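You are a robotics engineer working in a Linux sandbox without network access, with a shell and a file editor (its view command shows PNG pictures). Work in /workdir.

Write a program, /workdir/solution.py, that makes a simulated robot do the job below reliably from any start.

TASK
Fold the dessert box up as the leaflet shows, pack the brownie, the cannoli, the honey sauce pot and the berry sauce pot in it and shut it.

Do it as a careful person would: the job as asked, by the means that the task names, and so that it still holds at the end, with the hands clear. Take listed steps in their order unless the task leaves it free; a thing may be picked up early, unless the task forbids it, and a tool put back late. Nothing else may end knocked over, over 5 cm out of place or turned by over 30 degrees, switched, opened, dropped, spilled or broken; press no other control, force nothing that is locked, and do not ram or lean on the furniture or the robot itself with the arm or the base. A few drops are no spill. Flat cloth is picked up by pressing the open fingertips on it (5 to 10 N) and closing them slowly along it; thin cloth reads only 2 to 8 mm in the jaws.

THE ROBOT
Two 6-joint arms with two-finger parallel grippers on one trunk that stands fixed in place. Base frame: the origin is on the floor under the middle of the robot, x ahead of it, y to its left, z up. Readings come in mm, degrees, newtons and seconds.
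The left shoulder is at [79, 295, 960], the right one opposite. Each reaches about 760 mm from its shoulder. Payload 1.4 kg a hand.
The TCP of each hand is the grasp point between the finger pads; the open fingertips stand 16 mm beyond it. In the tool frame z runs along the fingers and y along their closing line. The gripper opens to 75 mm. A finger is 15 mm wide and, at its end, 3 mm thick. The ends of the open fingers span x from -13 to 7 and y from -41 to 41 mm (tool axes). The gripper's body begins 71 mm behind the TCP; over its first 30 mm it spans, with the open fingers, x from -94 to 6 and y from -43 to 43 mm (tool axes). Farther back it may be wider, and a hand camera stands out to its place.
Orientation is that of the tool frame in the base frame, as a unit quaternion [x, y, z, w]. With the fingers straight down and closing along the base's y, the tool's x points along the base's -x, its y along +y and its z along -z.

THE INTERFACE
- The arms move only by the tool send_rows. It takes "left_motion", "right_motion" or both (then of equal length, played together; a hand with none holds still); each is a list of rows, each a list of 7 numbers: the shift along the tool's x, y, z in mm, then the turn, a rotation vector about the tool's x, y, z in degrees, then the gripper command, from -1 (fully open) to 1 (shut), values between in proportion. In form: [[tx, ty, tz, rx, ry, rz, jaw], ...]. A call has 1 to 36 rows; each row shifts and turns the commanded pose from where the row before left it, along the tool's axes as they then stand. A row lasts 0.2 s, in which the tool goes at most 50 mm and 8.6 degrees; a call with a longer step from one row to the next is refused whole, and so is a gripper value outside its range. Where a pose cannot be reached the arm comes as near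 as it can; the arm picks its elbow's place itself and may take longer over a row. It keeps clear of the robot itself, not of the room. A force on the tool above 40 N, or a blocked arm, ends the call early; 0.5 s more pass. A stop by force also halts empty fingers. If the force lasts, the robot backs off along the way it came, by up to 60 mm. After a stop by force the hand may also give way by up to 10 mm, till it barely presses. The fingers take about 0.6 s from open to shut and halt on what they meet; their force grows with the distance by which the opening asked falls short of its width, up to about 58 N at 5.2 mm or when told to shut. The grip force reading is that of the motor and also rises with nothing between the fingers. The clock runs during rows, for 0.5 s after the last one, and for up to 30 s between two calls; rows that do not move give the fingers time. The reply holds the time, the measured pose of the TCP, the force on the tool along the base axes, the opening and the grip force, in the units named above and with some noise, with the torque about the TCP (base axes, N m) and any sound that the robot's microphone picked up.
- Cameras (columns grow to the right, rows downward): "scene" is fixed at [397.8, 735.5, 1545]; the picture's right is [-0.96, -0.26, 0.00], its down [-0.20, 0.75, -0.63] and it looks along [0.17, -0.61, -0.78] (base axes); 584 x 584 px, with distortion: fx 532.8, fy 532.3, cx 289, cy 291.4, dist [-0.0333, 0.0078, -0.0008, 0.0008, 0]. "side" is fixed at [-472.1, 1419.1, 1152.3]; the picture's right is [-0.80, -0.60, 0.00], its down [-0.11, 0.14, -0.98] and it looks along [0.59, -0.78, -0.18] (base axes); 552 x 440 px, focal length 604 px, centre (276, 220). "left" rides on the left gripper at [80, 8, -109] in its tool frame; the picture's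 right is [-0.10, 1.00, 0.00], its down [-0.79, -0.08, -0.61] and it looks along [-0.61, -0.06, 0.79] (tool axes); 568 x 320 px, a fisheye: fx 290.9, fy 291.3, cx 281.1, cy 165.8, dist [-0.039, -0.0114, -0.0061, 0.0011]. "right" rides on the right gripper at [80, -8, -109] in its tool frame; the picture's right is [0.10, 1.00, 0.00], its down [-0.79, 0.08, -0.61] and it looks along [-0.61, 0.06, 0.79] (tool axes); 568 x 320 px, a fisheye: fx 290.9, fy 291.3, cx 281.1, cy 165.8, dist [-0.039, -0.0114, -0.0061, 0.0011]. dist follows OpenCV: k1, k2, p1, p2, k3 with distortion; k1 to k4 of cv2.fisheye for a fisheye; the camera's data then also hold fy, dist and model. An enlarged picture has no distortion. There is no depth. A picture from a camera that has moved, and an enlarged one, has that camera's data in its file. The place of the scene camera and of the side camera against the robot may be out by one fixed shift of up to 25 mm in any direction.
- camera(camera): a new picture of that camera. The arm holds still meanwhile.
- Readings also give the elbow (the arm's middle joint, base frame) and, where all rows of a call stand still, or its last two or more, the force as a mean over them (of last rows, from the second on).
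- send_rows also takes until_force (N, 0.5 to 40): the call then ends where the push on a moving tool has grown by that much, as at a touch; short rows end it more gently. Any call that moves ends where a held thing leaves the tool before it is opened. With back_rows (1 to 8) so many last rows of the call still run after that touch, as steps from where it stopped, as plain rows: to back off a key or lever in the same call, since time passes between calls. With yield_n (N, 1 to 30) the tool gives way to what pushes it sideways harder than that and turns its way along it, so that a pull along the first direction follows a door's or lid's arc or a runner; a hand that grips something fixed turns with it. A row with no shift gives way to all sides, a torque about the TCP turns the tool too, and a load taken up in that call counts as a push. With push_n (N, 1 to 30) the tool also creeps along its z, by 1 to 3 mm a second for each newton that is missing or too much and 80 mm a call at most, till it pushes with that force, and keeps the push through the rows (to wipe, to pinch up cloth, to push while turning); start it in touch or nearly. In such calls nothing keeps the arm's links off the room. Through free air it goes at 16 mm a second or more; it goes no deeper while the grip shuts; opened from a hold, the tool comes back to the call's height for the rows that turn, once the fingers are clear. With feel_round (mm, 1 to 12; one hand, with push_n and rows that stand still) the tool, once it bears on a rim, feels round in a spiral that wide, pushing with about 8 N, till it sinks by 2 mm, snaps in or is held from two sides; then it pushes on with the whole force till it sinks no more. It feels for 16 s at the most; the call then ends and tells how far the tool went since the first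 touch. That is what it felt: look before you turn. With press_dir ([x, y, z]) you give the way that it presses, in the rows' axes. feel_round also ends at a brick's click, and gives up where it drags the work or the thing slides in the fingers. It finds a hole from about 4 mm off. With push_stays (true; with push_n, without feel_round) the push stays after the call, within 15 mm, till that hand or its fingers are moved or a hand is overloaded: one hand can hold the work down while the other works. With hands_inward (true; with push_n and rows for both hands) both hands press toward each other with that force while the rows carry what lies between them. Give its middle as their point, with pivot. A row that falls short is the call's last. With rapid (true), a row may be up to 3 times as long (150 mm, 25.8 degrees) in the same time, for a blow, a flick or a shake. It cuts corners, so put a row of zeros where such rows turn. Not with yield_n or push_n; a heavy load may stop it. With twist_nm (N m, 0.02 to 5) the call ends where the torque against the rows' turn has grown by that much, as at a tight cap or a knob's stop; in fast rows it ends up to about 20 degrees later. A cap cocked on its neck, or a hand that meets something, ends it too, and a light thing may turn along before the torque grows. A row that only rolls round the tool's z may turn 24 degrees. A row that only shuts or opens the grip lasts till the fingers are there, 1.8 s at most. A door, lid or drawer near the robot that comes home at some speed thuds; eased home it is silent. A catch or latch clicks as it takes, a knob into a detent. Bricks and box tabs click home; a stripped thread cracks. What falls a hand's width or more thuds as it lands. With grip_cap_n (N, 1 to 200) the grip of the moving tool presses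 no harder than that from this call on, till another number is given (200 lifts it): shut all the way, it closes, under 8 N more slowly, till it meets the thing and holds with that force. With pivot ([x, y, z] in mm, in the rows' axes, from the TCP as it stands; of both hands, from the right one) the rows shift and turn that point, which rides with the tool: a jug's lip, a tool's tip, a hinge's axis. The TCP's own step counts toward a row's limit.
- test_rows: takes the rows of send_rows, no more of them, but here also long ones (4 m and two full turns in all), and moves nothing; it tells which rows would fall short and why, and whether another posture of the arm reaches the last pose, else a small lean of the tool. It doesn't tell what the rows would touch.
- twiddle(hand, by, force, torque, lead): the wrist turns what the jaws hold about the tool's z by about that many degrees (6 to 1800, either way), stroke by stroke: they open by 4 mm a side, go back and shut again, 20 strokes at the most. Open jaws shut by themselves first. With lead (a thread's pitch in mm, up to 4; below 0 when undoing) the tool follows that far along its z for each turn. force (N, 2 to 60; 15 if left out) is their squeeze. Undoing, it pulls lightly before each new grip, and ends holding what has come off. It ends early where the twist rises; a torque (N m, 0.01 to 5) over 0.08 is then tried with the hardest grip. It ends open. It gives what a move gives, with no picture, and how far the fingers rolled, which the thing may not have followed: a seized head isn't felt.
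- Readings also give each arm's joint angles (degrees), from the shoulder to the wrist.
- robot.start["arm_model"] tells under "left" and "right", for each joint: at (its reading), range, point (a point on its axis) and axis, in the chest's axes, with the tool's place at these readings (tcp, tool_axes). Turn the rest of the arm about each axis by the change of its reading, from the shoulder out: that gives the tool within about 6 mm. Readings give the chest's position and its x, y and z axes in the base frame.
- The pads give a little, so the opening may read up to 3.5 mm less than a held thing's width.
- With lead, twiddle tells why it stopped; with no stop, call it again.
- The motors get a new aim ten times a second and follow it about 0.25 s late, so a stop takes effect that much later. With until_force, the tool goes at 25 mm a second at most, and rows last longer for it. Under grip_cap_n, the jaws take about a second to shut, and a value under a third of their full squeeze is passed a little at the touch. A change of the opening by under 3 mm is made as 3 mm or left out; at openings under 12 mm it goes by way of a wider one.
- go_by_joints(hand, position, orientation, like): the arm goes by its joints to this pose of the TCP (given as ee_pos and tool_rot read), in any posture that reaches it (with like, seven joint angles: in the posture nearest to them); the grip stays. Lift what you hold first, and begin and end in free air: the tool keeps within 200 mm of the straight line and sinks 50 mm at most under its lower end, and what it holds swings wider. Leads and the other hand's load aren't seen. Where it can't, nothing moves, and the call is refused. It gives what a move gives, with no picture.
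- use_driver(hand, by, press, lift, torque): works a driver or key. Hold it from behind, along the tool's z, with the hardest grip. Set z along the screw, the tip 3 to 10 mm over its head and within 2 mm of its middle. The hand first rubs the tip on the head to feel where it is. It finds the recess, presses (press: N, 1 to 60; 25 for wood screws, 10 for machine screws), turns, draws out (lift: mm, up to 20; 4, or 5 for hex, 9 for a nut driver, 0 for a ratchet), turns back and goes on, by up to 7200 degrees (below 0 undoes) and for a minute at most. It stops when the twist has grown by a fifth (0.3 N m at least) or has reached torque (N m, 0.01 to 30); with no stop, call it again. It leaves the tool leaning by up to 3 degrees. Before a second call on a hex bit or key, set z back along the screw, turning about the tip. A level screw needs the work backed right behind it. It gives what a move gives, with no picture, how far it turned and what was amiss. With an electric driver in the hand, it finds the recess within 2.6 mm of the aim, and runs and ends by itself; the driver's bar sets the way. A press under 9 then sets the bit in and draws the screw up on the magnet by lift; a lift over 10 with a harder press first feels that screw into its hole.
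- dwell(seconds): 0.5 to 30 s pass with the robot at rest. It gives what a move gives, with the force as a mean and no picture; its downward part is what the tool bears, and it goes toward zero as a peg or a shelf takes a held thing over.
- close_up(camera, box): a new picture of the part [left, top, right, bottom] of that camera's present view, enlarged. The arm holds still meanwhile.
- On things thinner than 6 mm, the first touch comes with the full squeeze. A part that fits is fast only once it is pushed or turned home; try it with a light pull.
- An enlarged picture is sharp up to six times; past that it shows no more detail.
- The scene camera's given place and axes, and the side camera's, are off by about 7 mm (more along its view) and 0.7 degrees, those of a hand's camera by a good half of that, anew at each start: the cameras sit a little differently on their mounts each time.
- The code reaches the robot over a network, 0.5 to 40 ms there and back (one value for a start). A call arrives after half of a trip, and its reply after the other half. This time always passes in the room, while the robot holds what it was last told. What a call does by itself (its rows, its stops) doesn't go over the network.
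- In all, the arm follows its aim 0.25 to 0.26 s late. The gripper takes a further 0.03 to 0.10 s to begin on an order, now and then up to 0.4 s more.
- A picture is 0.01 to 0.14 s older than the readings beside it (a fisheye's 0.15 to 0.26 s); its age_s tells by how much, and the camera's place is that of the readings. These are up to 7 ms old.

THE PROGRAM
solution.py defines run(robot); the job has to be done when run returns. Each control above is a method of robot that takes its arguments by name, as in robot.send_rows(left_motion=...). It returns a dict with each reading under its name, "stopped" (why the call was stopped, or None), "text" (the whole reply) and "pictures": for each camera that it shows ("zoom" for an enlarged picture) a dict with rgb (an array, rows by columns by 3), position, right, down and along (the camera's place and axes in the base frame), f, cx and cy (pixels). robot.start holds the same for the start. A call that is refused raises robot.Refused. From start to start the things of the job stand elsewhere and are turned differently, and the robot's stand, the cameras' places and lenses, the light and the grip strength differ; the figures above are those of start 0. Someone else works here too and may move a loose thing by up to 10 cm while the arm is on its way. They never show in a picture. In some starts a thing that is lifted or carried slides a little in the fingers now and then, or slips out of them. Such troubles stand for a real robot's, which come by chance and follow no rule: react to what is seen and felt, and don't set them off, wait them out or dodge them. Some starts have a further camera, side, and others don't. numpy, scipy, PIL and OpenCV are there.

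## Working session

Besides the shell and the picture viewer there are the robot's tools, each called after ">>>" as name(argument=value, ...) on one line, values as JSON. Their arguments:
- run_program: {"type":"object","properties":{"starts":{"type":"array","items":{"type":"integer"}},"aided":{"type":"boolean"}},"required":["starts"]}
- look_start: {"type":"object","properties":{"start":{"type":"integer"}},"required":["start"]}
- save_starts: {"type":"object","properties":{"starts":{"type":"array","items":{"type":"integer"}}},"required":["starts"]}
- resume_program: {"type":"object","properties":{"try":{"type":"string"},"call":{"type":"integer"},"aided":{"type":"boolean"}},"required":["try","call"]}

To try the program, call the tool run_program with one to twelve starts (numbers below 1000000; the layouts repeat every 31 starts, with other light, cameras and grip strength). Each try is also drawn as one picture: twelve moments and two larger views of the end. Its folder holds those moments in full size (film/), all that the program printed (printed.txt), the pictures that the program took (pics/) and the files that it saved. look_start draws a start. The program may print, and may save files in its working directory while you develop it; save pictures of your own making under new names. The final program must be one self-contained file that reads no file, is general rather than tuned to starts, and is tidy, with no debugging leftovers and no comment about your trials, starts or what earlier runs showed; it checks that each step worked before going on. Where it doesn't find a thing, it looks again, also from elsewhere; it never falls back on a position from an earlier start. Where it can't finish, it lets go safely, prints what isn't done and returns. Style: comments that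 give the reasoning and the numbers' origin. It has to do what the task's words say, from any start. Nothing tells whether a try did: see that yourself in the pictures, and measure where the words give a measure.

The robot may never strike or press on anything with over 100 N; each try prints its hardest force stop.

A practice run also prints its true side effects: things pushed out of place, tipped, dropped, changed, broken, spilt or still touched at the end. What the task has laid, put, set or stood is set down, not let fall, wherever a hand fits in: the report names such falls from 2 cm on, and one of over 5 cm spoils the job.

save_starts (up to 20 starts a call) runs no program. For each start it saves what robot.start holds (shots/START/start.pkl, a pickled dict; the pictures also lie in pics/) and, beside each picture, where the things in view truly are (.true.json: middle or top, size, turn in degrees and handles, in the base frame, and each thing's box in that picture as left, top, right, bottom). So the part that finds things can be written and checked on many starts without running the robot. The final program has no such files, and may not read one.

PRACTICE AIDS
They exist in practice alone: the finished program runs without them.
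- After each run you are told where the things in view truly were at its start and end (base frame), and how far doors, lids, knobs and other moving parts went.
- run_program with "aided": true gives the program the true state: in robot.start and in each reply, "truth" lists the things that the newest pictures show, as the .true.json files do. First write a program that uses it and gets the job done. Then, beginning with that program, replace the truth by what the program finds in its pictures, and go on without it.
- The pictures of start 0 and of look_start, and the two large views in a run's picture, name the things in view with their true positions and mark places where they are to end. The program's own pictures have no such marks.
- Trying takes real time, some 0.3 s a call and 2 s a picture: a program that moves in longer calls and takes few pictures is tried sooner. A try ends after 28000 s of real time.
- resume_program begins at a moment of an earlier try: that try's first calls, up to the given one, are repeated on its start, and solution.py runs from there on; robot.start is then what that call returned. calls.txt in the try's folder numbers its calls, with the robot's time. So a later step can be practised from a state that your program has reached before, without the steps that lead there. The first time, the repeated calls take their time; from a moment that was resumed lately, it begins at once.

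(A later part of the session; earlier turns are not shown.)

```bash
cd /workdir; cat dev/c0_core.py
```

```text
"""Fold the dessert box, pack it and shut it.

Lengths are in mm, angles in degrees and forces in N. The arms are soft and their readings some
degrees off, so they are first calibrated against the flat blank, and forces are made by aiming
beyond the goal. The box is too light to stay put: one hand holds it while the other folds, and
it is slid to wherever both reach best. After each fold, a model of the box is fitted to the
pictures, and a fold that has not taken is made again.
"""
import re
from collections import namedtuple
from functools import partial
from itertools import product

import cv2
import numpy as np
from scipy.ndimage import map_coordinates
from scipy.optimize import least_squares
from scipy.sparse.csgraph import dijkstra
from scipy.spatial.distance import cdist

X, Y, Z = np.eye(3)
SIDES = {'left': 1, 'right': -1}
TABLE = 740.0      # height of the table top; the hands are calibrated against what lies on it
CARD = 2.8         # thickness of the board


class Failed(Exception):
    """A step could not be brought to its end."""


# ---------------------------------------------------------------- geometry

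def unit(v):
    v = np.asarray(v, float)
    return v / np.linalg.norm(v)


def cross(a, b):
    a, b = np.asarray(a, float), np.asarray(b, float)
    return a[..., [1, 2, 0]] * b[..., [2, 0, 1]] - a[..., [2, 0, 1]] * b[..., [1, 2, 0]]


def turn(w):
    """Rotation matrix of a rotation vector in degrees."""
    return cv2.Rodrigues(np.radians(np.asarray(w, float)))[0]


def rot(axis, deg):
    return turn(unit(axis) * deg)


def rotvec(R):
    """Rotation vector in degrees of a rotation matrix."""
    v = np.array([R[2, 1] - R[1, 2], R[0, 2] - R[2, 0], R[1, 0] - R[0, 1]]) / 2
    s, c = np.sqrt(v @ v), (np.trace(R) - 1) / 2
    if s < 1e-6:
        return np.degrees(v if c > 0 else cv2.Rodrigues(R)[0].ravel())
    return np.degrees(v * np.arctan2(s, c) / s)


def from_quat(q):
    x, y, z, w = unit(q)
    return np.array([[1 - 2 * (y * y + z * z), 2 * (x * y - z * w), 2 * (x * z + y * w)],
                     [2 * (x * y + z * w), 1 - 2 * (x * x + z * z), 2 * (y * z - x * w)],
                     [2 * (x * z - y * w), 2 * (y * z + x * w), 1 - 2 * (x * x + y * y)]])


def axes(z, x):
    """Tool orientation with the fingers along z and their straight edge towards x."""
    z, x = unit(z), np.asarray(x, float)
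    x = unit(x - z * (x @ z))
    return np.column_stack([x, cross(z, x), z])


def sin(deg):
    return np.sin(np.radians(deg))


def cos(deg):
    return np.cos(np.radians(deg))


def azimuth(v):
    return np.degrees(np.arctan2(v[1], v[0]))


DOWN = axes(-Z, -X)


def leaning(towards, tilt, roll=0):
    """Tool orientation whose fingers point down and by `tilt` to this azimuth; unrolled, the
    camera is on the side that the fingers point away from."""
    return rot(Z, towards) @ rot(Y, -tilt) @ rot(Z, roll) @ DOWN


def astride(out, tilt, side, along=0):
    """Tool orientation whose jaws close in the upright plane through `out`. The fingers point
    down, by `tilt` against `out` and by `along` out of that plane; `side` is that of the camera."""
    axis = cross(Z, out)
    return rot(axis, tilt) @ rot(out, along) @ axes(-Z, side * axis)


# ---------------------------------------------------------------- arms

JOINTS = [0, 1, 3, 4, 5, 6]     # the readings list seven joints, of which the third is fixed
TIP = 16.0                      # the fingertips stand this far beyond the TCP
# A joint rests short of its aim by friction / stiffness (degrees); the aim leads it by as much.
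SLACK = np.array([0.3, 1.6, 0.95, 1.2, 0.95, 1.0])
# Stiffness of the joints (N m / rad), from how far they give under a known push.
STIFF = np.array([80, 80, 80, 10, 10, 10.0])
MOST_LEAD = 135, 17.5   # mm, degrees; from 150 and 20 on, the robot takes the arm for blocked
NO_FORCE = np.zeros(6)
FLEX = 0.1      # the links give by this share more, which the motors' readings do not show
# Unknown errors of an arm and their likely size: six joint zeros (degrees), shift (mm) and turn
# of the whole arm against the table, shift and turn of the camera on its mount.
ERRORS = np.array([2, 2, 2, 3, 3, 3, 15, 15, 10, .7, .7, 2, 3, 3, 3, .4, .4, .4])
MIDDLE = np.array([400, 100, TABLE])    # the point that this turn is about


class Arm:
    """Kinematics of one arm. Poses are those of the point midway between the fingertips."""

    def __init__(self, name, start):
        self.name, self.side = name, SIDES[name]
        model = start['arm_model'][name]
        chest, origin = np.array(start['chest axes']).T, np.array(start['chest position'])
        self.at = np.array(model['at'])[JOINTS]
        self.limits = np.array(model['range'])[JOINTS]
        self.points = np.array(model['point'])[JOINTS] @ chest.T + origin
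        self.axes = np.array([unit(chest @ a) for a in np.array(model['axis'])[JOINTS]])
        tool = chest @ np.array(model['tool_axes']).T
        self.R0 = axes(tool[:, 2], tool[:, 0])
        self.p0 = chest @ model['tcp'] + origin + TIP * self.R0[:, 2]
        self.errors = np.zeros(len(ERRORS))
        self.read(start)
        camera, (p, R) = View(start['pictures'][name]), self.reading
        self.mount = R.T @ (camera.p - p), R.T @ camera.R
        self.aim = self.reading         # the commanded pose, which the rows shift and turn
        self.goal = self.q.copy()       # where the joints are meant to be
        self.way = np.zeros(6)          # the way each joint last went
        self.trim = np.zeros(6)         # what the readings have shown to be missing in the aim
        self.force = np.zeros(6)
        self.gap = self.width
        self.lost = False               # whether the robot has changed the commanded pose
        self.load = np.zeros((0, 4))    # balls that fill what the hand carries

    def read(self, reply):
        R = from_quat(reply[self.name + '_tool_rot'])
        self.reading = np.array(reply[self.name + '_ee_pos']) + TIP * R[:, 2], R
        self.q = np.array(reply[self.name + '_joint angles'], float)[JOINTS]
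        self.width = reply[self.name + '_grip_width']
        self.felt = np.array(reply[self.name + '_force'])

    def chain(self, q):
        """Pose as the robot reckons it, with each joint's place and axis."""
        R, t = np.eye(3), np.zeros(3)
        P, A = np.zeros((6, 3)), np.zeros((6, 3))
        for i in range(6):
            P[i], A[i] = R @ self.points[i] + t, R @ self.axes[i]
            R = R @ turn(self.axes[i] * (q[i] - self.at[i]))
            t = P[i] - R @ self.points[i]
        return R @ self.p0 + t, R @ self.R0, P, A

    def true(self, q, errors=None):
        """The same with the calibrated errors put in."""
        e = self.errors if errors is None else errors
        p, R, P, A = self.chain(q + e[:6])
        W = turn(e[9:12])
        shift = MIDDLE + e[6:9] - W @ MIDDLE
        return W @ p + shift, W @ R, P @ W.T + shift, A @ W.T

    def pose(self):
        return self.true(self.q - FLEX * self.lead(self.q, self.force))[:2]

    def missing(self):
        """The further force that would bring the fingertips from where they are to their goal."""
        p, _, P, A = self.true(self.goal)
        J = cross(A, p - P).T
        return np.linalg.solve(J / (1000 * STIFF) @ J.T + 0.3 * np.eye(3), p - self.pose()[0])

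    def solve(self, p, R, q, errors=None):
        """Joint readings that put the fingertips at (p, R), or None if out of range."""
        q = np.array(q, float)
        for _ in range(25):
            p0, R0, P, A = self.true(q, errors)
            miss = np.r_[p - p0, 200 * np.radians(rotvec(R @ R0.T))]
            if np.abs(miss).max() < 0.05:
                return q
            J = np.vstack([cross(A, p0 - P).T, 200 * A.T])
            step = np.degrees(np.linalg.solve(J.T @ J + 25 * np.eye(6), J.T @ miss))
            q = np.clip(q + step * min(1, 25 / np.abs(step).max()), *self.limits.T)
        return None

    def room(self, q):
        """Degrees left to the nearest joint limit; the stretched elbow counts as one."""
        return min((q - self.limits[:, 0]).min(), (self.limits[:, 1] - q).min(), q[2] - 22)

    def lead(self, q, force):
        """How far the aim must lie beyond the joints for the fingertips to exert this force (N) and
        moment (N mm)."""
        p, _, P, A = self.true(q)
        return np.degrees((cross(A, p - P) @ force[:3] + A @ force[3:]) / 1000 / STIFF)

    def trace(self, path, speed):
        """Joint goals, one for each row, through the poses (p, R[, gap[, force]]) of a path."""
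        q, gap, force = self.goal, self.gap, self.force
        p, R = self.true(q)[:2]
        steps = []
        for pose in path:
            p1, R1 = np.asarray(pose[0], float), pose[1]
            gap1 = gap if len(pose) < 3 or pose[2] is None else pose[2]
            force1 = np.r_[pose[3] if len(pose) > 3 else [], np.zeros(6)][:6]
            w = rotvec(R1 @ R.T)
            n = int(np.ceil(max(np.linalg.norm(p1 - p) / (0.2 * speed), np.linalg.norm(w) / min(7, speed / 12),
                                np.linalg.norm((force1 - force)[:3]) / 5, 1e-6)))
            for t in np.arange(1, n + 1) / n:
                q = self.solve(p + t * (p1 - p), turn(t * w) @ R, q)
                if q is None:
                    raise Failed('the %s arm does not reach %s' % (self.name, np.round(p1)))
                steps.append((q, gap1, force + t * (force1 - force)))
            p, R, gap, force = p1, R1, gap1, force1
        return self.eased(steps)

    def eased(self, steps):
        """A joint that is stopped short coasts on through its friction; so a long last step comes in three."""
        (q0, _, force0), (q, gap, force) = ([(self.goal, None, self.force)] + steps)[-2:]
        shares = (0.55, 0.85, 1) if np.abs(q - q0)[:3].max() > 1.2 else (1,)
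        return steps[:-1] + [(q0 + t * (q - q0), gap, force0 + t * (force - force0)) for t in shares]

    def rows(self, steps):
        """Rows that lead the joints to these goals against their friction."""
        rows = []
        for q, gap, force in steps:
            change = q - self.goal
            way = np.where(np.abs(change) > 0.08, np.sign(change), self.way)
            self.trim[way != self.way] = 0
            self.goal, self.way, self.gap, self.force = q, way, gap, force
            lead, (p, R) = (1 + FLEX) * self.lead(q, force), self.chain(q)[:2]
            for share in np.arange(1, 0, -0.03):
                aim = q + way * SLACK + self.trim + share * lead
                p1, R1 = self.chain(np.clip(aim, self.limits[:, 0] + 2, self.limits[:, 1] - 2))[:2]
                if np.linalg.norm(p1 - p) < MOST_LEAD[0] and np.linalg.norm(rotvec(R1 @ R.T)) < MOST_LEAD[1]:
                    break
            p, R = self.aim
            shift, w = (p1 - TIP * R1[:, 2]) - (p - TIP * R[:, 2]), rotvec(R.T @ R1)
            n = int(np.ceil(max(np.linalg.norm(shift) / 49, np.linalg.norm(w) / 8.5, 1e-6)))
            for i in range(n):
                rows.append([float(v) for v in (*(R @ turn(w * i / n)).T @ shift / n, *w / n,
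                                                np.clip(1 - gap / 37.5, -1, 1))])
            self.aim = p1, R1
        return rows


class Rig:
    """The robot: moves the arms along paths and takes pictures."""

    def __init__(self, robot):
        self.robot = robot
        self.left, self.right = Arm('left', robot.start), Arm('right', robot.start)
        self.arms = (self.left, self.right)
        self.reply = robot.start
        self.clicks = 0

    def other(self, arm):
        return self.right if arm is self.left else self.left

    def send(self, steps, persist=False, **options):
        """Play steps (joint goals, gap, force) for the arms given. With `persist`, go on after the
        jolt of card that snaps through, which the robot feels as a blow."""
        count = max(map(len, steps.values()))
        steps = {arm: s + s[-1:] * (count - len(s)) for arm, s in steps.items()}
        done = resumed = 0
        while done < count:
            rows, index = {arm: [] for arm in steps}, []
            while done + len(set(index)) < count and len(index) < 32:
                i = done + len(set(index))
                new = {arm: arm.rows([s[i]]) for arm, s in steps.items()}
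                most = max(map(len, new.values()))
                for arm, r in new.items():
                    rows[arm] += r + [[0.0] * 6 + r[-1][6:]] * (most - len(r))
                index += [i] * most
            before = {arm: arm.reading for arm in self.arms}
            self.reply = self.robot.send_rows(**{a.name + '_motion': r for a, r in rows.items()}, **options)
            text, stopped = self.reply['text'], self.reply['stopped']
            self.clicks += text.count('click')
            for arm in self.arms:
                arm.read(self.reply)
            done = index[-1] + 1
            short = [arm for arm in rows if arm.name + ' hand out of reach' in text]
            if not stopped and not short:
                continue
            meant = {arm: (arm.goal, arm.gap, arm.force) for arm in self.arms}
            for arm in self.arms if stopped else short:     # the measured pose has become the commanded one
                arm.aim, arm.goal, arm.lost = arm.reading if arm in rows else before[arm], arm.q.copy(), True
                arm.way, arm.trim, arm.force = np.zeros(6), np.zeros(6), np.zeros(6)
            row = re.search(r'row (\d+).*(left the tool|blocked%s)' % ('|passed its limit' if persist else ''), stopped or '')
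            if not row or resumed > 3 or any(len(arm.load) for arm in rows):
                raise Failed(stopped or 'out of reach')
            # Card that slides out of the jaws is no fault, nor is a soft arm that lags. Go on from
            # that row; the stop has let both hands go slack, so build their forces up anew.
            done = min(index[min(int(row[1]), len(index)) - 1], count - 1)
            steps = {**{arm: [m] * count for arm, m in meant.items() if m[2].any()}, **steps}
            n = int(max(np.linalg.norm(s[done][2][:3]) for s in steps.values()) / 4) + 1
            steps = {arm: [(*s[done][:2], s[done][2] * (i + 1) / n) for i in range(n)] + s[done + 1:]
                     for arm, s in steps.items()}
            count, done, resumed = n + count - done - 1, 0, resumed + 1

    def regain(self, arm):
        """Command the pose that the hand has, so that the commanded pose is known again."""
        reply, name = self.reply, arm.name
        try:
            self.reply = self.robot.go_by_joints(hand=name, position=reply[name + '_ee_pos'],
                                                 orientation=reply[name + '_tool_rot'],
                                                 like=reply[name + '_joint angles'])
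        except self.robot.Refused:
            return
        arm.aim, arm.goal, arm.way, arm.lost = arm.reading, arm.q.copy(), np.zeros(6), False
        arm.read(self.reply)

    def move(self, paths, speed=200, wait=0, **options):
        """Play a path for each of the arms given; wait adds rows at rest."""
        steps = {arm: arm.trace(path, speed) for arm, path in paths.items()}
        self.send({arm: s + s[-1:] * wait for arm, s in steps.items()}, **options)

    def dwell(self, seconds):
        self.reply = self.robot.dwell(seconds=seconds)
        for arm in self.arms:
            arm.read(self.reply)

    def push(self, arm, paths, speed=100, most=26):
        """Play paths against a spring: each makes up for the force that the last one lacked."""
        extra = np.zeros(6)
        for path in paths:
            path = [(p, R, gap, force + extra) for p, R, gap, force in path]
            path = [(p, R, gap, force * min(1, most / (np.linalg.norm(force[:3]) + 1e-6))) for p, R, gap, force in path]
            self.move({arm: path}, speed)
            extra[:3] += 0.7 * arm.missing()

    def swing(self, arm, goals, gap=None, wait=0):
        """Go through these joint readings in straight lines in joint space."""
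        line = [arm.goal]
        for q in goals:
            n = 1
            while True:     # as few rows as keep each within the robot's limits
                leg = [line[-1] + (q - line[-1]) * t for t in np.arange(n + 1) / n]
                poses = [arm.chain(v)[:2] for v in leg]
                worst = max(max(np.linalg.norm(b[0] - a[0]) / 45, np.linalg.norm(rotvec(b[1] @ a[1].T)) / 8)
                            for a, b in zip(poses, poses[1:]))
                if worst <= 1:
                    break
                n = max(n + 1, int(n * worst))
            line += leg[1:]
        steps = arm.eased([(v, arm.gap if gap is None else gap, NO_FORCE) for v in line[1:]])
        self.send({arm: steps + steps[-1:] * wait})

    def settle(self, arm, within=2):
        """Work the joints that rest off their goal closer to it. Only for a hand in free air."""
        for _ in range(3):
            if np.linalg.norm(arm.true(arm.goal)[0] - arm.pose()[0]) < within:
                return
            miss = arm.goal - arm.q
            way = np.where(np.abs(miss) > 0.15, np.sign(miss), arm.way)
            arm.trim = np.clip(np.where(way == arm.way, arm.trim + 0.8 * miss, 0), -1.5, 1.5)
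            arm.way = way
            self.send({arm: [(arm.goal, arm.gap, arm.force)]})

    def let_go(self, arm, gap, back=70):
        """Open the jaws, creeping back meanwhile so that they come off the card, and draw away."""
        p, R = arm.true(arm.goal)[:2]
        for far in (back, 0.7 * back, 0.4 * back, 4):       # as far as the arm can
            try:
                steps = arm.trace([(p - d * R[:, 2], R, gap) for d in (1, 2, 3, 4, far)], 150)
            except Failed:
                continue
            return self.send({arm: steps})
        raise Failed('the %s hand cannot draw back' % arm.name)

    def look(self, arm):
        """A picture from this hand's camera, with what is needed to place it."""
        return hand_view(arm, self.robot.camera(camera=arm.name)['pictures'][arm.name])


# ---------------------------------------------------------------- cameras

class View:
    """A picture with the place of its camera; the columns of R are right, down and along."""

    def __init__(self, picture):
        self.rgb = picture['rgb']
        self.p = np.array(picture['position'], float)
        self.R = np.column_stack([picture[k] for k in ('right', 'down', 'along')]).astype(float)
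        self.f = np.array([picture['f'], picture.get('fy', picture['f'])])
        self.centre = np.array([picture['cx'], picture['cy']])
        self.dist = picture.get('dist')
        self.fisheye = picture.get('model') == 'fisheye'
        self.smooth = cv2.GaussianBlur(self.rgb.astype(np.float32), (0, 0), 0.7)

    def project(self, points, place=None):
        p, R = place or (self.p, self.R)
        x, y, z = np.moveaxis((points - p) @ R, -1, 0)
        k = self.dist
        if self.fisheye:
            r = np.hypot(x, y) + 1e-9
            t = np.arctan2(r, z)
            t2 = np.minimum(t, 1.3) ** 2
            s = t * (1 + t2 * (k[0] + t2 * (k[1] + t2 * (k[2] + t2 * k[3])))) / r
            a, b = x * s, y * s
        else:
            z = np.maximum(z, 1e-3)
            a, b = x / z, y / z
            if k is not None:
                r2 = np.minimum(a * a + b * b, 1.5)
                g = 1 + r2 * (k[0] + r2 * (k[1] + r2 * k[4]))
                a, b = (a * g + 2 * k[2] * a * b + k[3] * (r2 + 2 * a * a),
                        b * g + k[2] * (r2 + 2 * b * b) + 2 * k[3] * a * b)
        return np.stack([a, b], -1) * self.f + self.centre

    def inside(self, pixels, margin=3):
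        size = np.array(self.rgb.shape[1::-1])
        return ((pixels > margin) & (pixels < size - 1 - margin)).all(-1)

    def colours(self, pixels):
        return np.stack([map_coordinates(self.smooth[..., k], [pixels[..., 1], pixels[..., 0]], order=1)
                         for k in range(3)], -1)


def hand_view(arm, picture):
    view = View(picture)
    R = view.R @ arm.mount[1].T      # the camera's given place tells where the hand was read to be
    view.name, view.arm = arm.name, arm
    view.q = arm.solve(view.p - R @ arm.mount[0], R, arm.q, np.zeros(len(ERRORS)))
    if view.q is None:
        view.q = arm.q.copy()
    view.p, view.R = camera_place(view, arm.errors)
    return view


def camera_place(view, errors):
    p, R = view.arm.true(view.q, errors)[:2]
    return p + R @ (view.arm.mount[0] + errors[12:15]), R @ turn(errors[15:18]) @ view.arm.mount[1]


# ---------------------------------------------------------------- clearance

def hand_balls(gap, side):
    """Balls (x, y, z, radius) that fill the hand, from the fingertips, in tool axes."""
    balls = []
    for s in (-1, 1):
        y = gap / 2
        balls += [(x, s * (y + dy), z, r) for x, dy, z, r in (
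            (4, 2, -2, 2.5), (-3, 2, -2, 2.5), (3, 3, -14, 4), (-14, 3, -14, 4), (1, 5, -30, 6), (-13, 5, -30, 6),
            (-27, 5, -30, 6), (-1, 9, -47, 8), (-21, 9, -47, 8), (-41, 9, -47, 8),
            (-5, 14, -67, 12), (-31, 14, -67, 12), (-57, 14, -69, 12), (-84, 14, -74, 10))]
        balls += [(x, s * 30, -93, 15) for x in (-8, -44, -80)]
    balls += [(-8, 0, -93, 15), (-88, 0, -103, 20), (-44, 0, -120, 31), (-44, 0, -155, 31),
              (10, 4 * side, -148, 7), (35, 5 * side, -146, 7), (60, 6 * side, -143, 7), (90, 8 * side, -138, 21)]
    return np.array(balls, float)


def arm_balls(arm, q, gap):
    """Centres and radii of balls that fill the hand and the arm. The forearm is cranked at the elbow."""
    p, R, P, A = arm.true(q)
    hand = np.vstack([hand_balls(gap, arm.side), arm.load])
    wrist = P[4] + A[4] * ((P[5] - P[4]) @ A[4])     # where the last two axes meet
    crank = P[2] + 62 * unit(cross(P[3] - P[2], A[2]))
    link = [(wrist, 33), (wrist + 1.2 * (P[4] - wrist), 33), (P[3] + 12 * A[3], 35), (P[3] - 12 * A[3], 35)]
    link += [(P[3] + t * (crank - P[3]), 30 + 10 * t) for t in (0.17, 0.34, 0.51, 0.68, 0.85)] + [((P[2] + crank) / 2, 55)]
    link += [(P[2] + t * (P[1] - P[2]), 38) for t in (0.1, 0.3, 0.5, 0.7)]
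    return (np.vstack([hand[:, :3] @ R.T + p, [c for c, _ in link]]), np.r_[hand[:, 3], [r for _, r in link]])
```

```bash
cd /workdir; sed -n 300,400p dev/c6_job.py
```

```text
    def plan_ear(self, arm, wall, box, beside):
        if wall == 'front':
            options = [(abs(roll) / 30 + abs(last + 80) / 10, (-65, last, tilt, roll, roll + more))
                       for roll in (0, 30, -30, 60) for more in (30, 0) for tilt in (25, 35) for last in (-80, -60)]
        else:
            options = enumerate([(-80, -20, 50, 90, 90), (-80, -20, 58, 90, 60), (-80, -35, 58, 90, 90), (-80, -20, 50, 90, 60),
                                 (-80, 0, 50, 90, 30), (-65, -20, 50, 90, 60)])
        box = box.folded({'front': 85})
        return self.choose(arm, options, lambda o: ends(ear_parts(box, arm, wall, o))[:-2], beside, [box], UPPER + ['back'])

    def plan_sweep(self, arm, box, beside):
        options = [(abs(abs(a) - 10) / 10, (k, a)) for k in (1, -1) for a in (0, 10, -10, 20, -20, 30, -30)]

        def path(option):
            parts = sweep_parts(box, arm, option)
            return [parts[1][0]] + ends(parts)[:-1]
        return self.choose(arm, options, path, beside, [box.folded({'back': 88})], UPPER)

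    def arrange_for_flap(self, arm, angle):
        def work(box, beside):
            plans = [self.plan_sweep(arm, box, beside)]
            for wall in ('back', 'front'):
                if plans[-1].score > -30 and box.angles['%s %s ear' % (arm.name, wall)] < 75:
                    plans.append(self.plan_ear(arm, wall, box, beside))
            return together(*plans)
        self.arrange(FOR_FLAP[arm.name], work, *self.holder(arm), angle)

    def fold_ear(self, arm, wall):
        """A loose front wall is held at 85 meanwhile: upright, its ear would wedge on the side flap."""
        self.arrange_for_flap(arm, 90 if self.locked else 85)
        above, behind, *push, away = ear_parts(self.box, arm, wall, self.best(self.plan_ear(arm, wall, self.box, self.beside(arm))))
        self.travel(arm, above[0])
        self.move({arm: behind}, 150)
        self.settle(arm, 4)
        self.push(arm, push, 100, 5)
        self.dwell(9)
        self.move({arm: away}, 200)
        self.expect({'%s %s ear' % (arm.name, wall): 92})

    def lift_side(self, arm):
        """The holder tips the box, so that a fingertip gets under the side flap. A loose front wall
        leans out at first, which lifts its ear off the flap; then its edge stops the flap upright."""
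        self.arrange_for_flap(arm, 91 if self.locked else 85)
        grip, box, leant = self.grip, self.box, 91 if self.locked else 80
        option, before = self.best(self.plan_sweep(arm, box, self.beside(arm))), grip.locate(box).place
        parts = sweep_parts(box, arm, option)
        self.travel(arm, parts[0][0])
        self.move({grip.arm: [grip.pose(box, 91, lift=lift) for lift in (0, 25, 55)]}, 80)
        self.move({arm: parts[1]}, 100)
        self.move({grip.arm: [grip.pose(box, 91, lift=25), grip.pose(box, leant, 2), grip.pose(box, leant, 19)], arm: parts[2]}, 70, wait=1)
        self.box = box.at(box.place + grip.locate(box).place - before)
        parts = sweep_parts(self.box, arm, option)
        self.push(arm, parts[3:5], 120, 6)
        held_back = np.linalg.norm(arm.true(arm.goal)[0] - arm.pose()[0])
        self.move({grip.arm: [grip.pose(box, 91, 19)]}, 100)
        if held_back > 13 and self.snagged < 2:     # it is about 3 otherwise
            self.snagged += 1
            self.move({arm: [parts[3][0], parts[2][0], parts[0][0]]}, 150)
            self.expect({arm.name + ' outer': 25, 'front': 91})
            self.lean_lid(arm)
            raise Failed('the side flap has caught on the wing')
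        self.push(arm, parts[5:8], 120, 10)
        self.dwell(3)
        self.move({arm: parts[8]}, 170)
        self.expect({'front': 90, arm.name + ' outer': 48, arm.name + ' top': 52, arm.name + ' inner': 6})

    def plan_roll(self, arm, box, beside):
        options = [(abs(a - 35) / 8 + abs(t - 30) / 10 + abs(x) / 10, (a, t, x)) for a in (35, 45) for t in (20, 30, 40) for x in (0, -10)]
        return self.choose(arm, options, lambda o: ends(roll_parts(box, arm, o)) + [palm(box, arm, 95, 24, -6, 9)],
                           beside, [box.folded({'back': 90})], UPPER)

    def roll_side(self, arm):
        """Roll the inner wall down and press on the fold: its two tabs click home at about 25 N."""
        self.arrange(FOR_ROLL[arm.name], partial(self.plan_roll, arm), *self.holder(arm), 90 if self.locked else 94)
        box, name, self.clicks = self.box, arm.name, 0
        parts = roll_parts(box, arm, self.best(self.plan_roll(arm, box, self.beside(arm))))
        self.travel(arm, parts[0][0])
        self.move({arm: parts[1]}, 120, grip_cap_n=200)
        self.push(arm, parts[2:4], 120, 12)
        self.move({arm: parts[4]}, 50, persist=True)
        for _ in range(4):      # the tabs scrape over the floor; lifting a little between squeezes frees them
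            self.move({arm: parts[5]}, 60, wait=3, persist=True)
            if arm.width < 11.5:
                break
        else:
            raise Failed('the inner wall has jammed')
        p, R = arm.pose()
        on = partial(palm, box, arm, arm.side * box.local(p + R @ [6, 0, -45])[1])
        try:
            # The tabs are over their slots only while the jaws are shut, but then the pads' friction
            # takes up much of the push. So the jaws open a little and shut again under the load.
            self.move({arm: [on(4, -3, 0), on(26, -4, 0)]}, 45, wait=3, grip_cap_n=8)
            for force, squeeze in ((27, 8), (29, 12), (31, 8), (31, 18)):
                if self.clicks < 2:
                    self.move({arm: [on(force, -4, 14)]}, 45, wait=2, grip_cap_n=squeeze)
                if self.clicks < 2:
                    self.move({arm: [on(force, -4, 0)]}, 45, wait=6)
            p, R = on(0, 0, 34)[:2]
            self.move({arm: [on(0, 0, 34, 5), (p - 85 * R[:, 2] + 15 * Z, R, 34)]}, 150)
        finally:
```

```bash
cd /workdir; cat dev/c3_plan.py dev/c1_box.py
```

```text
# ---------------------------------------------------------------- planning

ARM_GAP = 22    # the robot's own check between the arms is this much wider than my balls at worst
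AMPLE = 20      # more clearance than this counts no more
Plan = namedtuple('Plan', 'score option sweep')


class Sweep:
    """All the balls of an arm along its way, given as (joint readings, gap, force) steps."""

    def __init__(self, arm, steps):
        def balls(poses):
            each = [arm_balls(arm, *pose) for pose in poses]
            return np.vstack([b[0] for b in each]), np.concatenate([b[1] for b in each])
        self.arm, self.steps = arm, steps
        real = [step[:2] for step in steps]
        aimed = [(q + arm.lead(q, force), gap) for q, gap, force in steps if force.any()]
        self.centres, self.radii = balls(real)
        self.claimed = balls(real + aimed) if aimed else (self.centres, self.radii)     # the robot checks the aims
        self.room = min(arm.room(q) for q, _ in real + aimed)

    def to_arm(self, other):
        (a, r), (b, s) = self.claimed, other.claimed
        return (cdist(a, b) - r[:, None] - s).min() - ARM_GAP

    def to_box(self, box, panels=PANELS, thicker=0):
        """Clearance from these panels; balls up to radius `thicker` (the fingers' ends) may touch."""
        use = self.radii > thicker
        return (box.distance(self.centres[use], panels) - self.radii[use]).min()

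    def to_room(self, table, above=0):
        """Clearance of the hand's body from the table top, and of all from the things on it and
        from the robot's own shelf (x under 160, z from 800 to 865)."""
        x, _, z = self.centres.T
        shelf = np.hypot(np.maximum(x - 160, 0), np.maximum(np.abs(z - 832) - 33, 0)) - 17
        top = np.where((self.radii > 9) | (above > 0), z - TABLE - above - 5, np.inf)
        things = table.clearance(self.centres) + 5 if table else np.inf
        return (np.minimum(np.minimum(shelf, top), things) - self.radii).min()


def resting(arm):
    return Sweep(arm, [(arm.goal, arm.gap, arm.force)])


def together(*plans):
    """Several plans of one arm as one."""
    score = min(plan.score for plan in plans)
    if score == -np.inf:
        return Plan(score, None, None)
    steps = [step for plan in plans for step in plan.sweep.steps]
    return Plan(score, [plan.option for plan in plans], Sweep(plans[0].sweep.arm, steps))


def reach(arm, p, R):
    """Joint readings for a pose, or None."""
    away = p - arm.points[0]
    for roll in (50, -50):
        seed = np.array([0, 30, 85, 60, 90, roll], float)
        seed[0] = arm.at[0] + np.sign(arm.axes[0, 2]) * (azimuth(away) - azimuth(arm.points[3] - arm.points[0]))
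        q = arm.solve(p, R, seed)
        if q is not None:
            return q


def follow(arm, path, q=None):
    """Steps (joint readings, gap, force) at the poses of a path, or None where one is out of reach."""
    steps = []
    for p, R, gap, force in path:
        q = reach(arm, p, R) if q is None else arm.solve(p, R, q)
        if q is None:
            return None
        steps.append((q, gap, force))
    return steps


def ends(parts):
    return [part[-1] for part in parts]


def drawn_back(step, by):
    """The same step of a path, farther back along the fingers."""
    p, R, gap, _ = step
    return p - by * R[:, 2], R, gap, NO_FORCE


def crowding(arm, step, distance):
    """How far the hand, at this step of a path, falls short of keeping 12 mm from something."""
    p, R, gap, _ = step
    balls = hand_balls(gap, arm.side)
    return max(0, 12 - (distance(balls[:, :3] @ R.T + p) - balls[:, 3]).min())


def parked(arm):
    """A pose out of the other arm's way and out of the view of the box."""
    return np.array([270, arm.side * 430, TABLE + 200]), rot(Z, arm.side * 20) @ DOWN


class Planner(Rig):
    """Chooses postures, ways through the air and places for the box."""

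    def __init__(self, robot):
        super().__init__(robot)
        self.box = self.table = self.grip = None
        # What has failed would fail again in the same way. So these options and places of the box,
        # from the earlier tries at the present step, cost more.
        self.options, self.places = [], []

    def busy(self, arm):
        return arm.force.any() or len(arm.load) or self.grip and self.grip.arm is arm

    def choose(self, arm, options, path, beside=None, boxes=(), panels=PANELS, things=True):
        """The best of these (price, option) pairs: its path keeps farthest from the joints' limits,
        the room, the other arm (`beside`) and these panels of the boxes. A score of 0 means just clear."""
        best = Plan(-np.inf, None, None)
        options = [(price + 5 * self.options.count(repr(option)), option) for price, option in options]
        for price, option in sorted(options, key=lambda pair: pair[0]):
            if AMPLE - price <= best.score:
                break
            steps = follow(arm, path(option))
            if steps is None:
                continue
            sweep = Sweep(arm, steps)
            score = min(AMPLE, 2 * (sweep.room - 6), sweep.to_room(things and self.table))
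            if beside and score - price > best.score:
                score = min(score, sweep.to_arm(beside))
            for box in boxes:
                if score - price > best.score:
                    score = min(score, sweep.to_box(box, panels, 4) + (10 if len(boxes) == 1 else 0))
            if score - price > best.score:
                best = Plan(score - price, option, sweep)
        return best

    def site(self, liked, rate):
        """The best place for the box near the liked one, and the option that `rate` gave there.
        The box stays where it is if that will do."""
        stride = np.array([15, 20, 6])
        places = np.array([self.box.place] + [liked + stride * v for v in product(range(-4, 7), range(-6, 10), range(-5, 6))])
        price = 0.7 * np.linalg.norm((places - liked) / stride, axis=1)
        price[0] = -8
        for tried in self.places[1:]:
            price += 20 * (np.linalg.norm((places - tried) / stride, axis=1) < 2)
        hope, enough = np.full(len(places), 12.0), 12.0
        best, rated = (-np.inf, None, None), 0
        while rated < 60:
            i = (hope - price).argmax()
            if hope[i] - price[i] <= best[0] + 1:
                break
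            score, option = self.table.room_for(self.box.at(places[i])) - 10, None
            steep = 25
            if score - price[i] > best[0] + 1 and score > -12:
                reached, option = rate(self.box.at(places[i]))
                steep = steep if score < reached else 8
                score, rated = min(score, enough, max(reached, -30)), rated + 1
                if reached > -30 and score - price[i] > best[0]:
                    best = score - price[i], places[i], option
            # A place is hardly much better than its neighbour, which spares rating most of them.
            hope = np.minimum(hope, score + steep * np.linalg.norm((places - places[i]) / stride, axis=1))
            hope[i] = -np.inf
        if best[1] is None:
            raise Failed('no place for the box is in reach')
        return best[1:]

    def route(self, place):
        """The box on its way to a place: straight there, or in a bow that keeps it off the other things."""
        def way(bow):
            return [self.box.at(self.box.place + t * (place - self.box.place) + 4 * t * (1 - t) * bow)
                    for t in np.linspace(0, 1, 9)]

        def merit(bow):
            return min(15, *map(self.table.room_for, way(bow)[1:-1])) - 0.03 * np.linalg.norm(bow)
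        bows = [np.array(v) for v in product((0, -25, 25), (0, 30, 60), (0, -10, 10))]
        return way(bows[0] if merit(bows[0]) == 15 else max(bows, key=merit))

    def travel(self, arm, pose, wait=0):
        """Bring a hand through free air to a pose, round the box and the other arm."""
        gap = pose[2] if len(pose) > 2 else arm.gap
        q, idle = reach(arm, *pose[:2]), self.other(arm)
        if q is None:
            raise Failed('the %s arm does not reach %s' % (arm.name, np.round(pose[0])))
        if not self.busy(idle) and Sweep(arm, [(q, gap, NO_FORCE)]).to_arm(resting(idle)) < 10:
            self.park(idle)
        other = resting(idle)
        if arm.lost:
            self.regain(arm)

        def clearance(q):
            sweep = Sweep(arm, [(q, g, NO_FORCE) for g in {arm.gap, gap}])
            return min(sweep.to_arm(other) + 15, sweep.to_box(self.box), sweep.to_room(self.table, 20) + 15)
        nodes = [arm.goal, q, reach(arm, *parked(arm))]
        for end in nodes[:2]:
            p, R = arm.true(end)[:2]
            home, aside = unit((arm.points[0] - p) * [1, 1, 0]), arm.side * Y
            for shift in (-70 * R[:, 2], 70 * Z, 150 * Z, 100 * Z + 90 * home, 190 * Z + 90 * home,
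                          100 * Z + 130 * aside, 130 * aside + 60 * home):
                nodes.append(arm.solve(p + shift, R, end))
        nodes = [n for n in nodes if n is not None]
        slack = [min(25, clearance(n)) for n in nodes[:2]] + [25] * len(nodes)
        length = cdist(*[np.array(nodes) * [8, 7, 5, 3, 3, 2]] * 2)     # roughly mm at the hand
        cost, checked = length + 30, set()
        while True:     # shortest route; its legs are looked at only when they are wanted
            before = dijkstra(cost, indices=1, return_predecessors=True)[1]
            route = [0]
            while route[-1] != 1:
                route.append(before[route[-1]])
            legs = [leg for leg in zip(route, route[1:]) if leg not in checked]
            if not legs:
                break
            for i, j in legs:
                t = np.linspace(0, 1, int(length[i, j] / 25) + 3)[1:-1]
                wanted = np.minimum(22, np.interp(t, [0, 0.3, 0.7, 1], [slack[i], 22, 22, slack[j]])) - 3
                line = nodes[i] + t[:, None] * (nodes[j] - nodes[i])
                short = max(w - clearance(v) for w, v in zip(wanted, line))
                cost[i, j] = cost[j, i] = length[i, j] + 30 + 100 * max(short, 0)
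                checked |= {(i, j), (j, i)}
        self.swing(arm, [nodes[i] for i in route[1:]], gap, wait)

    def park(self, arm):
        if np.linalg.norm(arm.true(arm.goal)[0] - parked(arm)[0]) > 5:
            self.travel(arm, parked(arm))


# ---------------------------------------------------------------- the box

# Box frame: origin on the table under the middle of the floor, x towards the lid, y to the left.
# All measures of the blank are taken from enlarged pictures of it.

def mirrored(half):
    return half + [(x, -y) for x, y in half[::-1]]


# Each panel: its parent, a point of its crease, the way it lies from there, its outline when flat.
PANELS = {'floor': (None, None, None, mirrored([(-64, 103), (64, 103)])),
          'front': ('floor', (-64, 0), -X, mirrored([(-129.5, 100), (-64, 100)])),
          'back': ('floor', (64, 0), X, mirrored([(64, 100), (128, 100)])),
          'lid': ('back', (128, 0), X, mirrored([(128, 92.5), (254, 92.5)])),
          'flap': ('lid', (254, 0), X, mirrored([(254, 88), (292, 88), (308, 81.3), (314.8, 65.3)]))}
for name, s in SIDES.items():
    ear = [(68, 100), (70.3, 160.8), (112.4, 160.8), (126.5, 135.6), (127.7, 100)]
    for key, parent, crease, outline in (
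            ('front ear', 'front', 100, [(-x, y) for x, y in ear]), ('back ear', 'back', 100, ear),
            ('outer', 'floor', 103, [(-66, 103), (-66, 168), (66, 168), (66, 103)]),
            ('top', name + ' outer', 168, [(-62, 168), (-62, 175), (62, 175), (62, 168)]),
            ('inner', name + ' top', 175, [(-61.4, 175), (-59.4, 239.4), (59.4, 239.4), (61.4, 175)]),
            ('wing', 'lid', 92, [(133, 92), (139.6, 111.9), (151.5, 125.7), (185.1, 148), (226.7, 148), (249, 92)])):
        PANELS[name + ' ' + key] = parent, (0, s * crease), s * Y, [(x, s * y) for x, y in outline]
UPPER = ['lid', 'flap', 'left wing', 'right wing']


def edge_points(line, step):
    """Evenly spread points along a line of corners, and the direction to the left of it at each."""
    points, normals = [], []
    for a, b in zip(np.array(line[:-1], float), np.array(line[1:], float)):
        n, t = max(1, int(np.linalg.norm(b - a) / step)), unit(b - a)
        points += [(*a + (b - a) * (i + 0.5) / n, CARD / 2) for i in range(n)]
        normals += [(-t[1], t[0], 0)] * n
    return np.array(points), np.array(normals)


EDGES = {name: edge_points(outline + outline[:1], 10) for name, (*_, outline) in PANELS.items()}


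class Box:
    """The box: its place on the table and the angle of each crease (0 flat, 90 folded)."""

    def __init__(self, place, angles=None):
        self.place = np.array(place, float)     # x, y, yaw
        self.p, self.R = np.array([*place[:2], TABLE]), rot(Z, place[2])
        self.angles = dict(angles or dict.fromkeys(PANELS, 0.0))
        self.frames = {'floor': (self.R, self.p)}

    def __call__(self, points):
        return np.asarray(points, float) @ self.R.T + self.p

    def local(self, points):
        return (np.asarray(points, float) - self.p) @ self.R

    def at(self, place):
        return Box(place, self.angles)

    def folded(self, angles):
        return Box(self.place, {**self.angles, **angles})

    def frame(self, name):
        """Turn and shift that take a point of the flat blank to its place on this panel."""
        if name not in self.frames:
            parent, crease, outward, _ = PANELS[name]
            R, t = self.frame(parent)
            crease, fold = np.array([*crease, CARD / 2]), rot(cross(outward, Z), self.angles[name])
            self.frames[name] = R @ fold, t + R @ (crease - fold @ crease)
        return self.frames[name]

    def outline(self):
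        """The corners of all panels and points between them."""
        return np.vstack([self.on(name, EDGES[name][0]) for name in PANELS])

    def on(self, name, point):
        R, t = self.frame(name)
        return np.asarray(point, float) @ R.T + t

    def pose(self, point, R, gap, finger=None, force=(0, 0, 0), jaw=None):
        """A step of a path, from the box frame: the point is that of the fingertip that lies
        towards `finger` (else the middle), which presses with `force`."""
        point, force = np.asarray(point, float), np.asarray(force, float)
        offset = np.zeros(3) if finger is None else R[:, 1] * np.sign(R[:, 1] @ finger) * gap / 2
        return (self(point - offset), self.R @ R, gap if jaw is None else jaw,
                np.r_[self.R @ force, self.R @ cross(offset, force)])

    def tip(self, arm, finger=None):
        """Where that fingertip is read to be, in the box frame."""
        p, R = arm.pose()
        side = 0 if finger is None else np.sign(R[:, 1] @ self.R @ finger)
        return self.local(p + side * R[:, 1] * arm.width / 2)

    def distance(self, points, names):
        """Distance of each point from the nearest of these panels."""
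        best = np.full(len(points), np.inf)
        for name in names:
            R, t = self.frame(name)
            flat, a = (points - t) @ R, np.array(PANELS[name][3], float)
            edge, to = np.roll(a, -1, 0) - a, flat[:, None, :2] - a
            along = np.clip((to * edge).sum(2) / (edge * edge).sum(1), 0, 1)
            beside = np.linalg.norm(to - along[..., None] * edge, axis=2).min(1)
            side = edge[:, 0] * to[..., 1] - edge[:, 1] * to[..., 0]
            beside[(side >= 0).all(1) | (side <= 0).all(1)] = 0
            best = np.minimum(best, np.hypot(beside, flat[:, 2] - CARD / 2) - CARD / 2)
        return best
```

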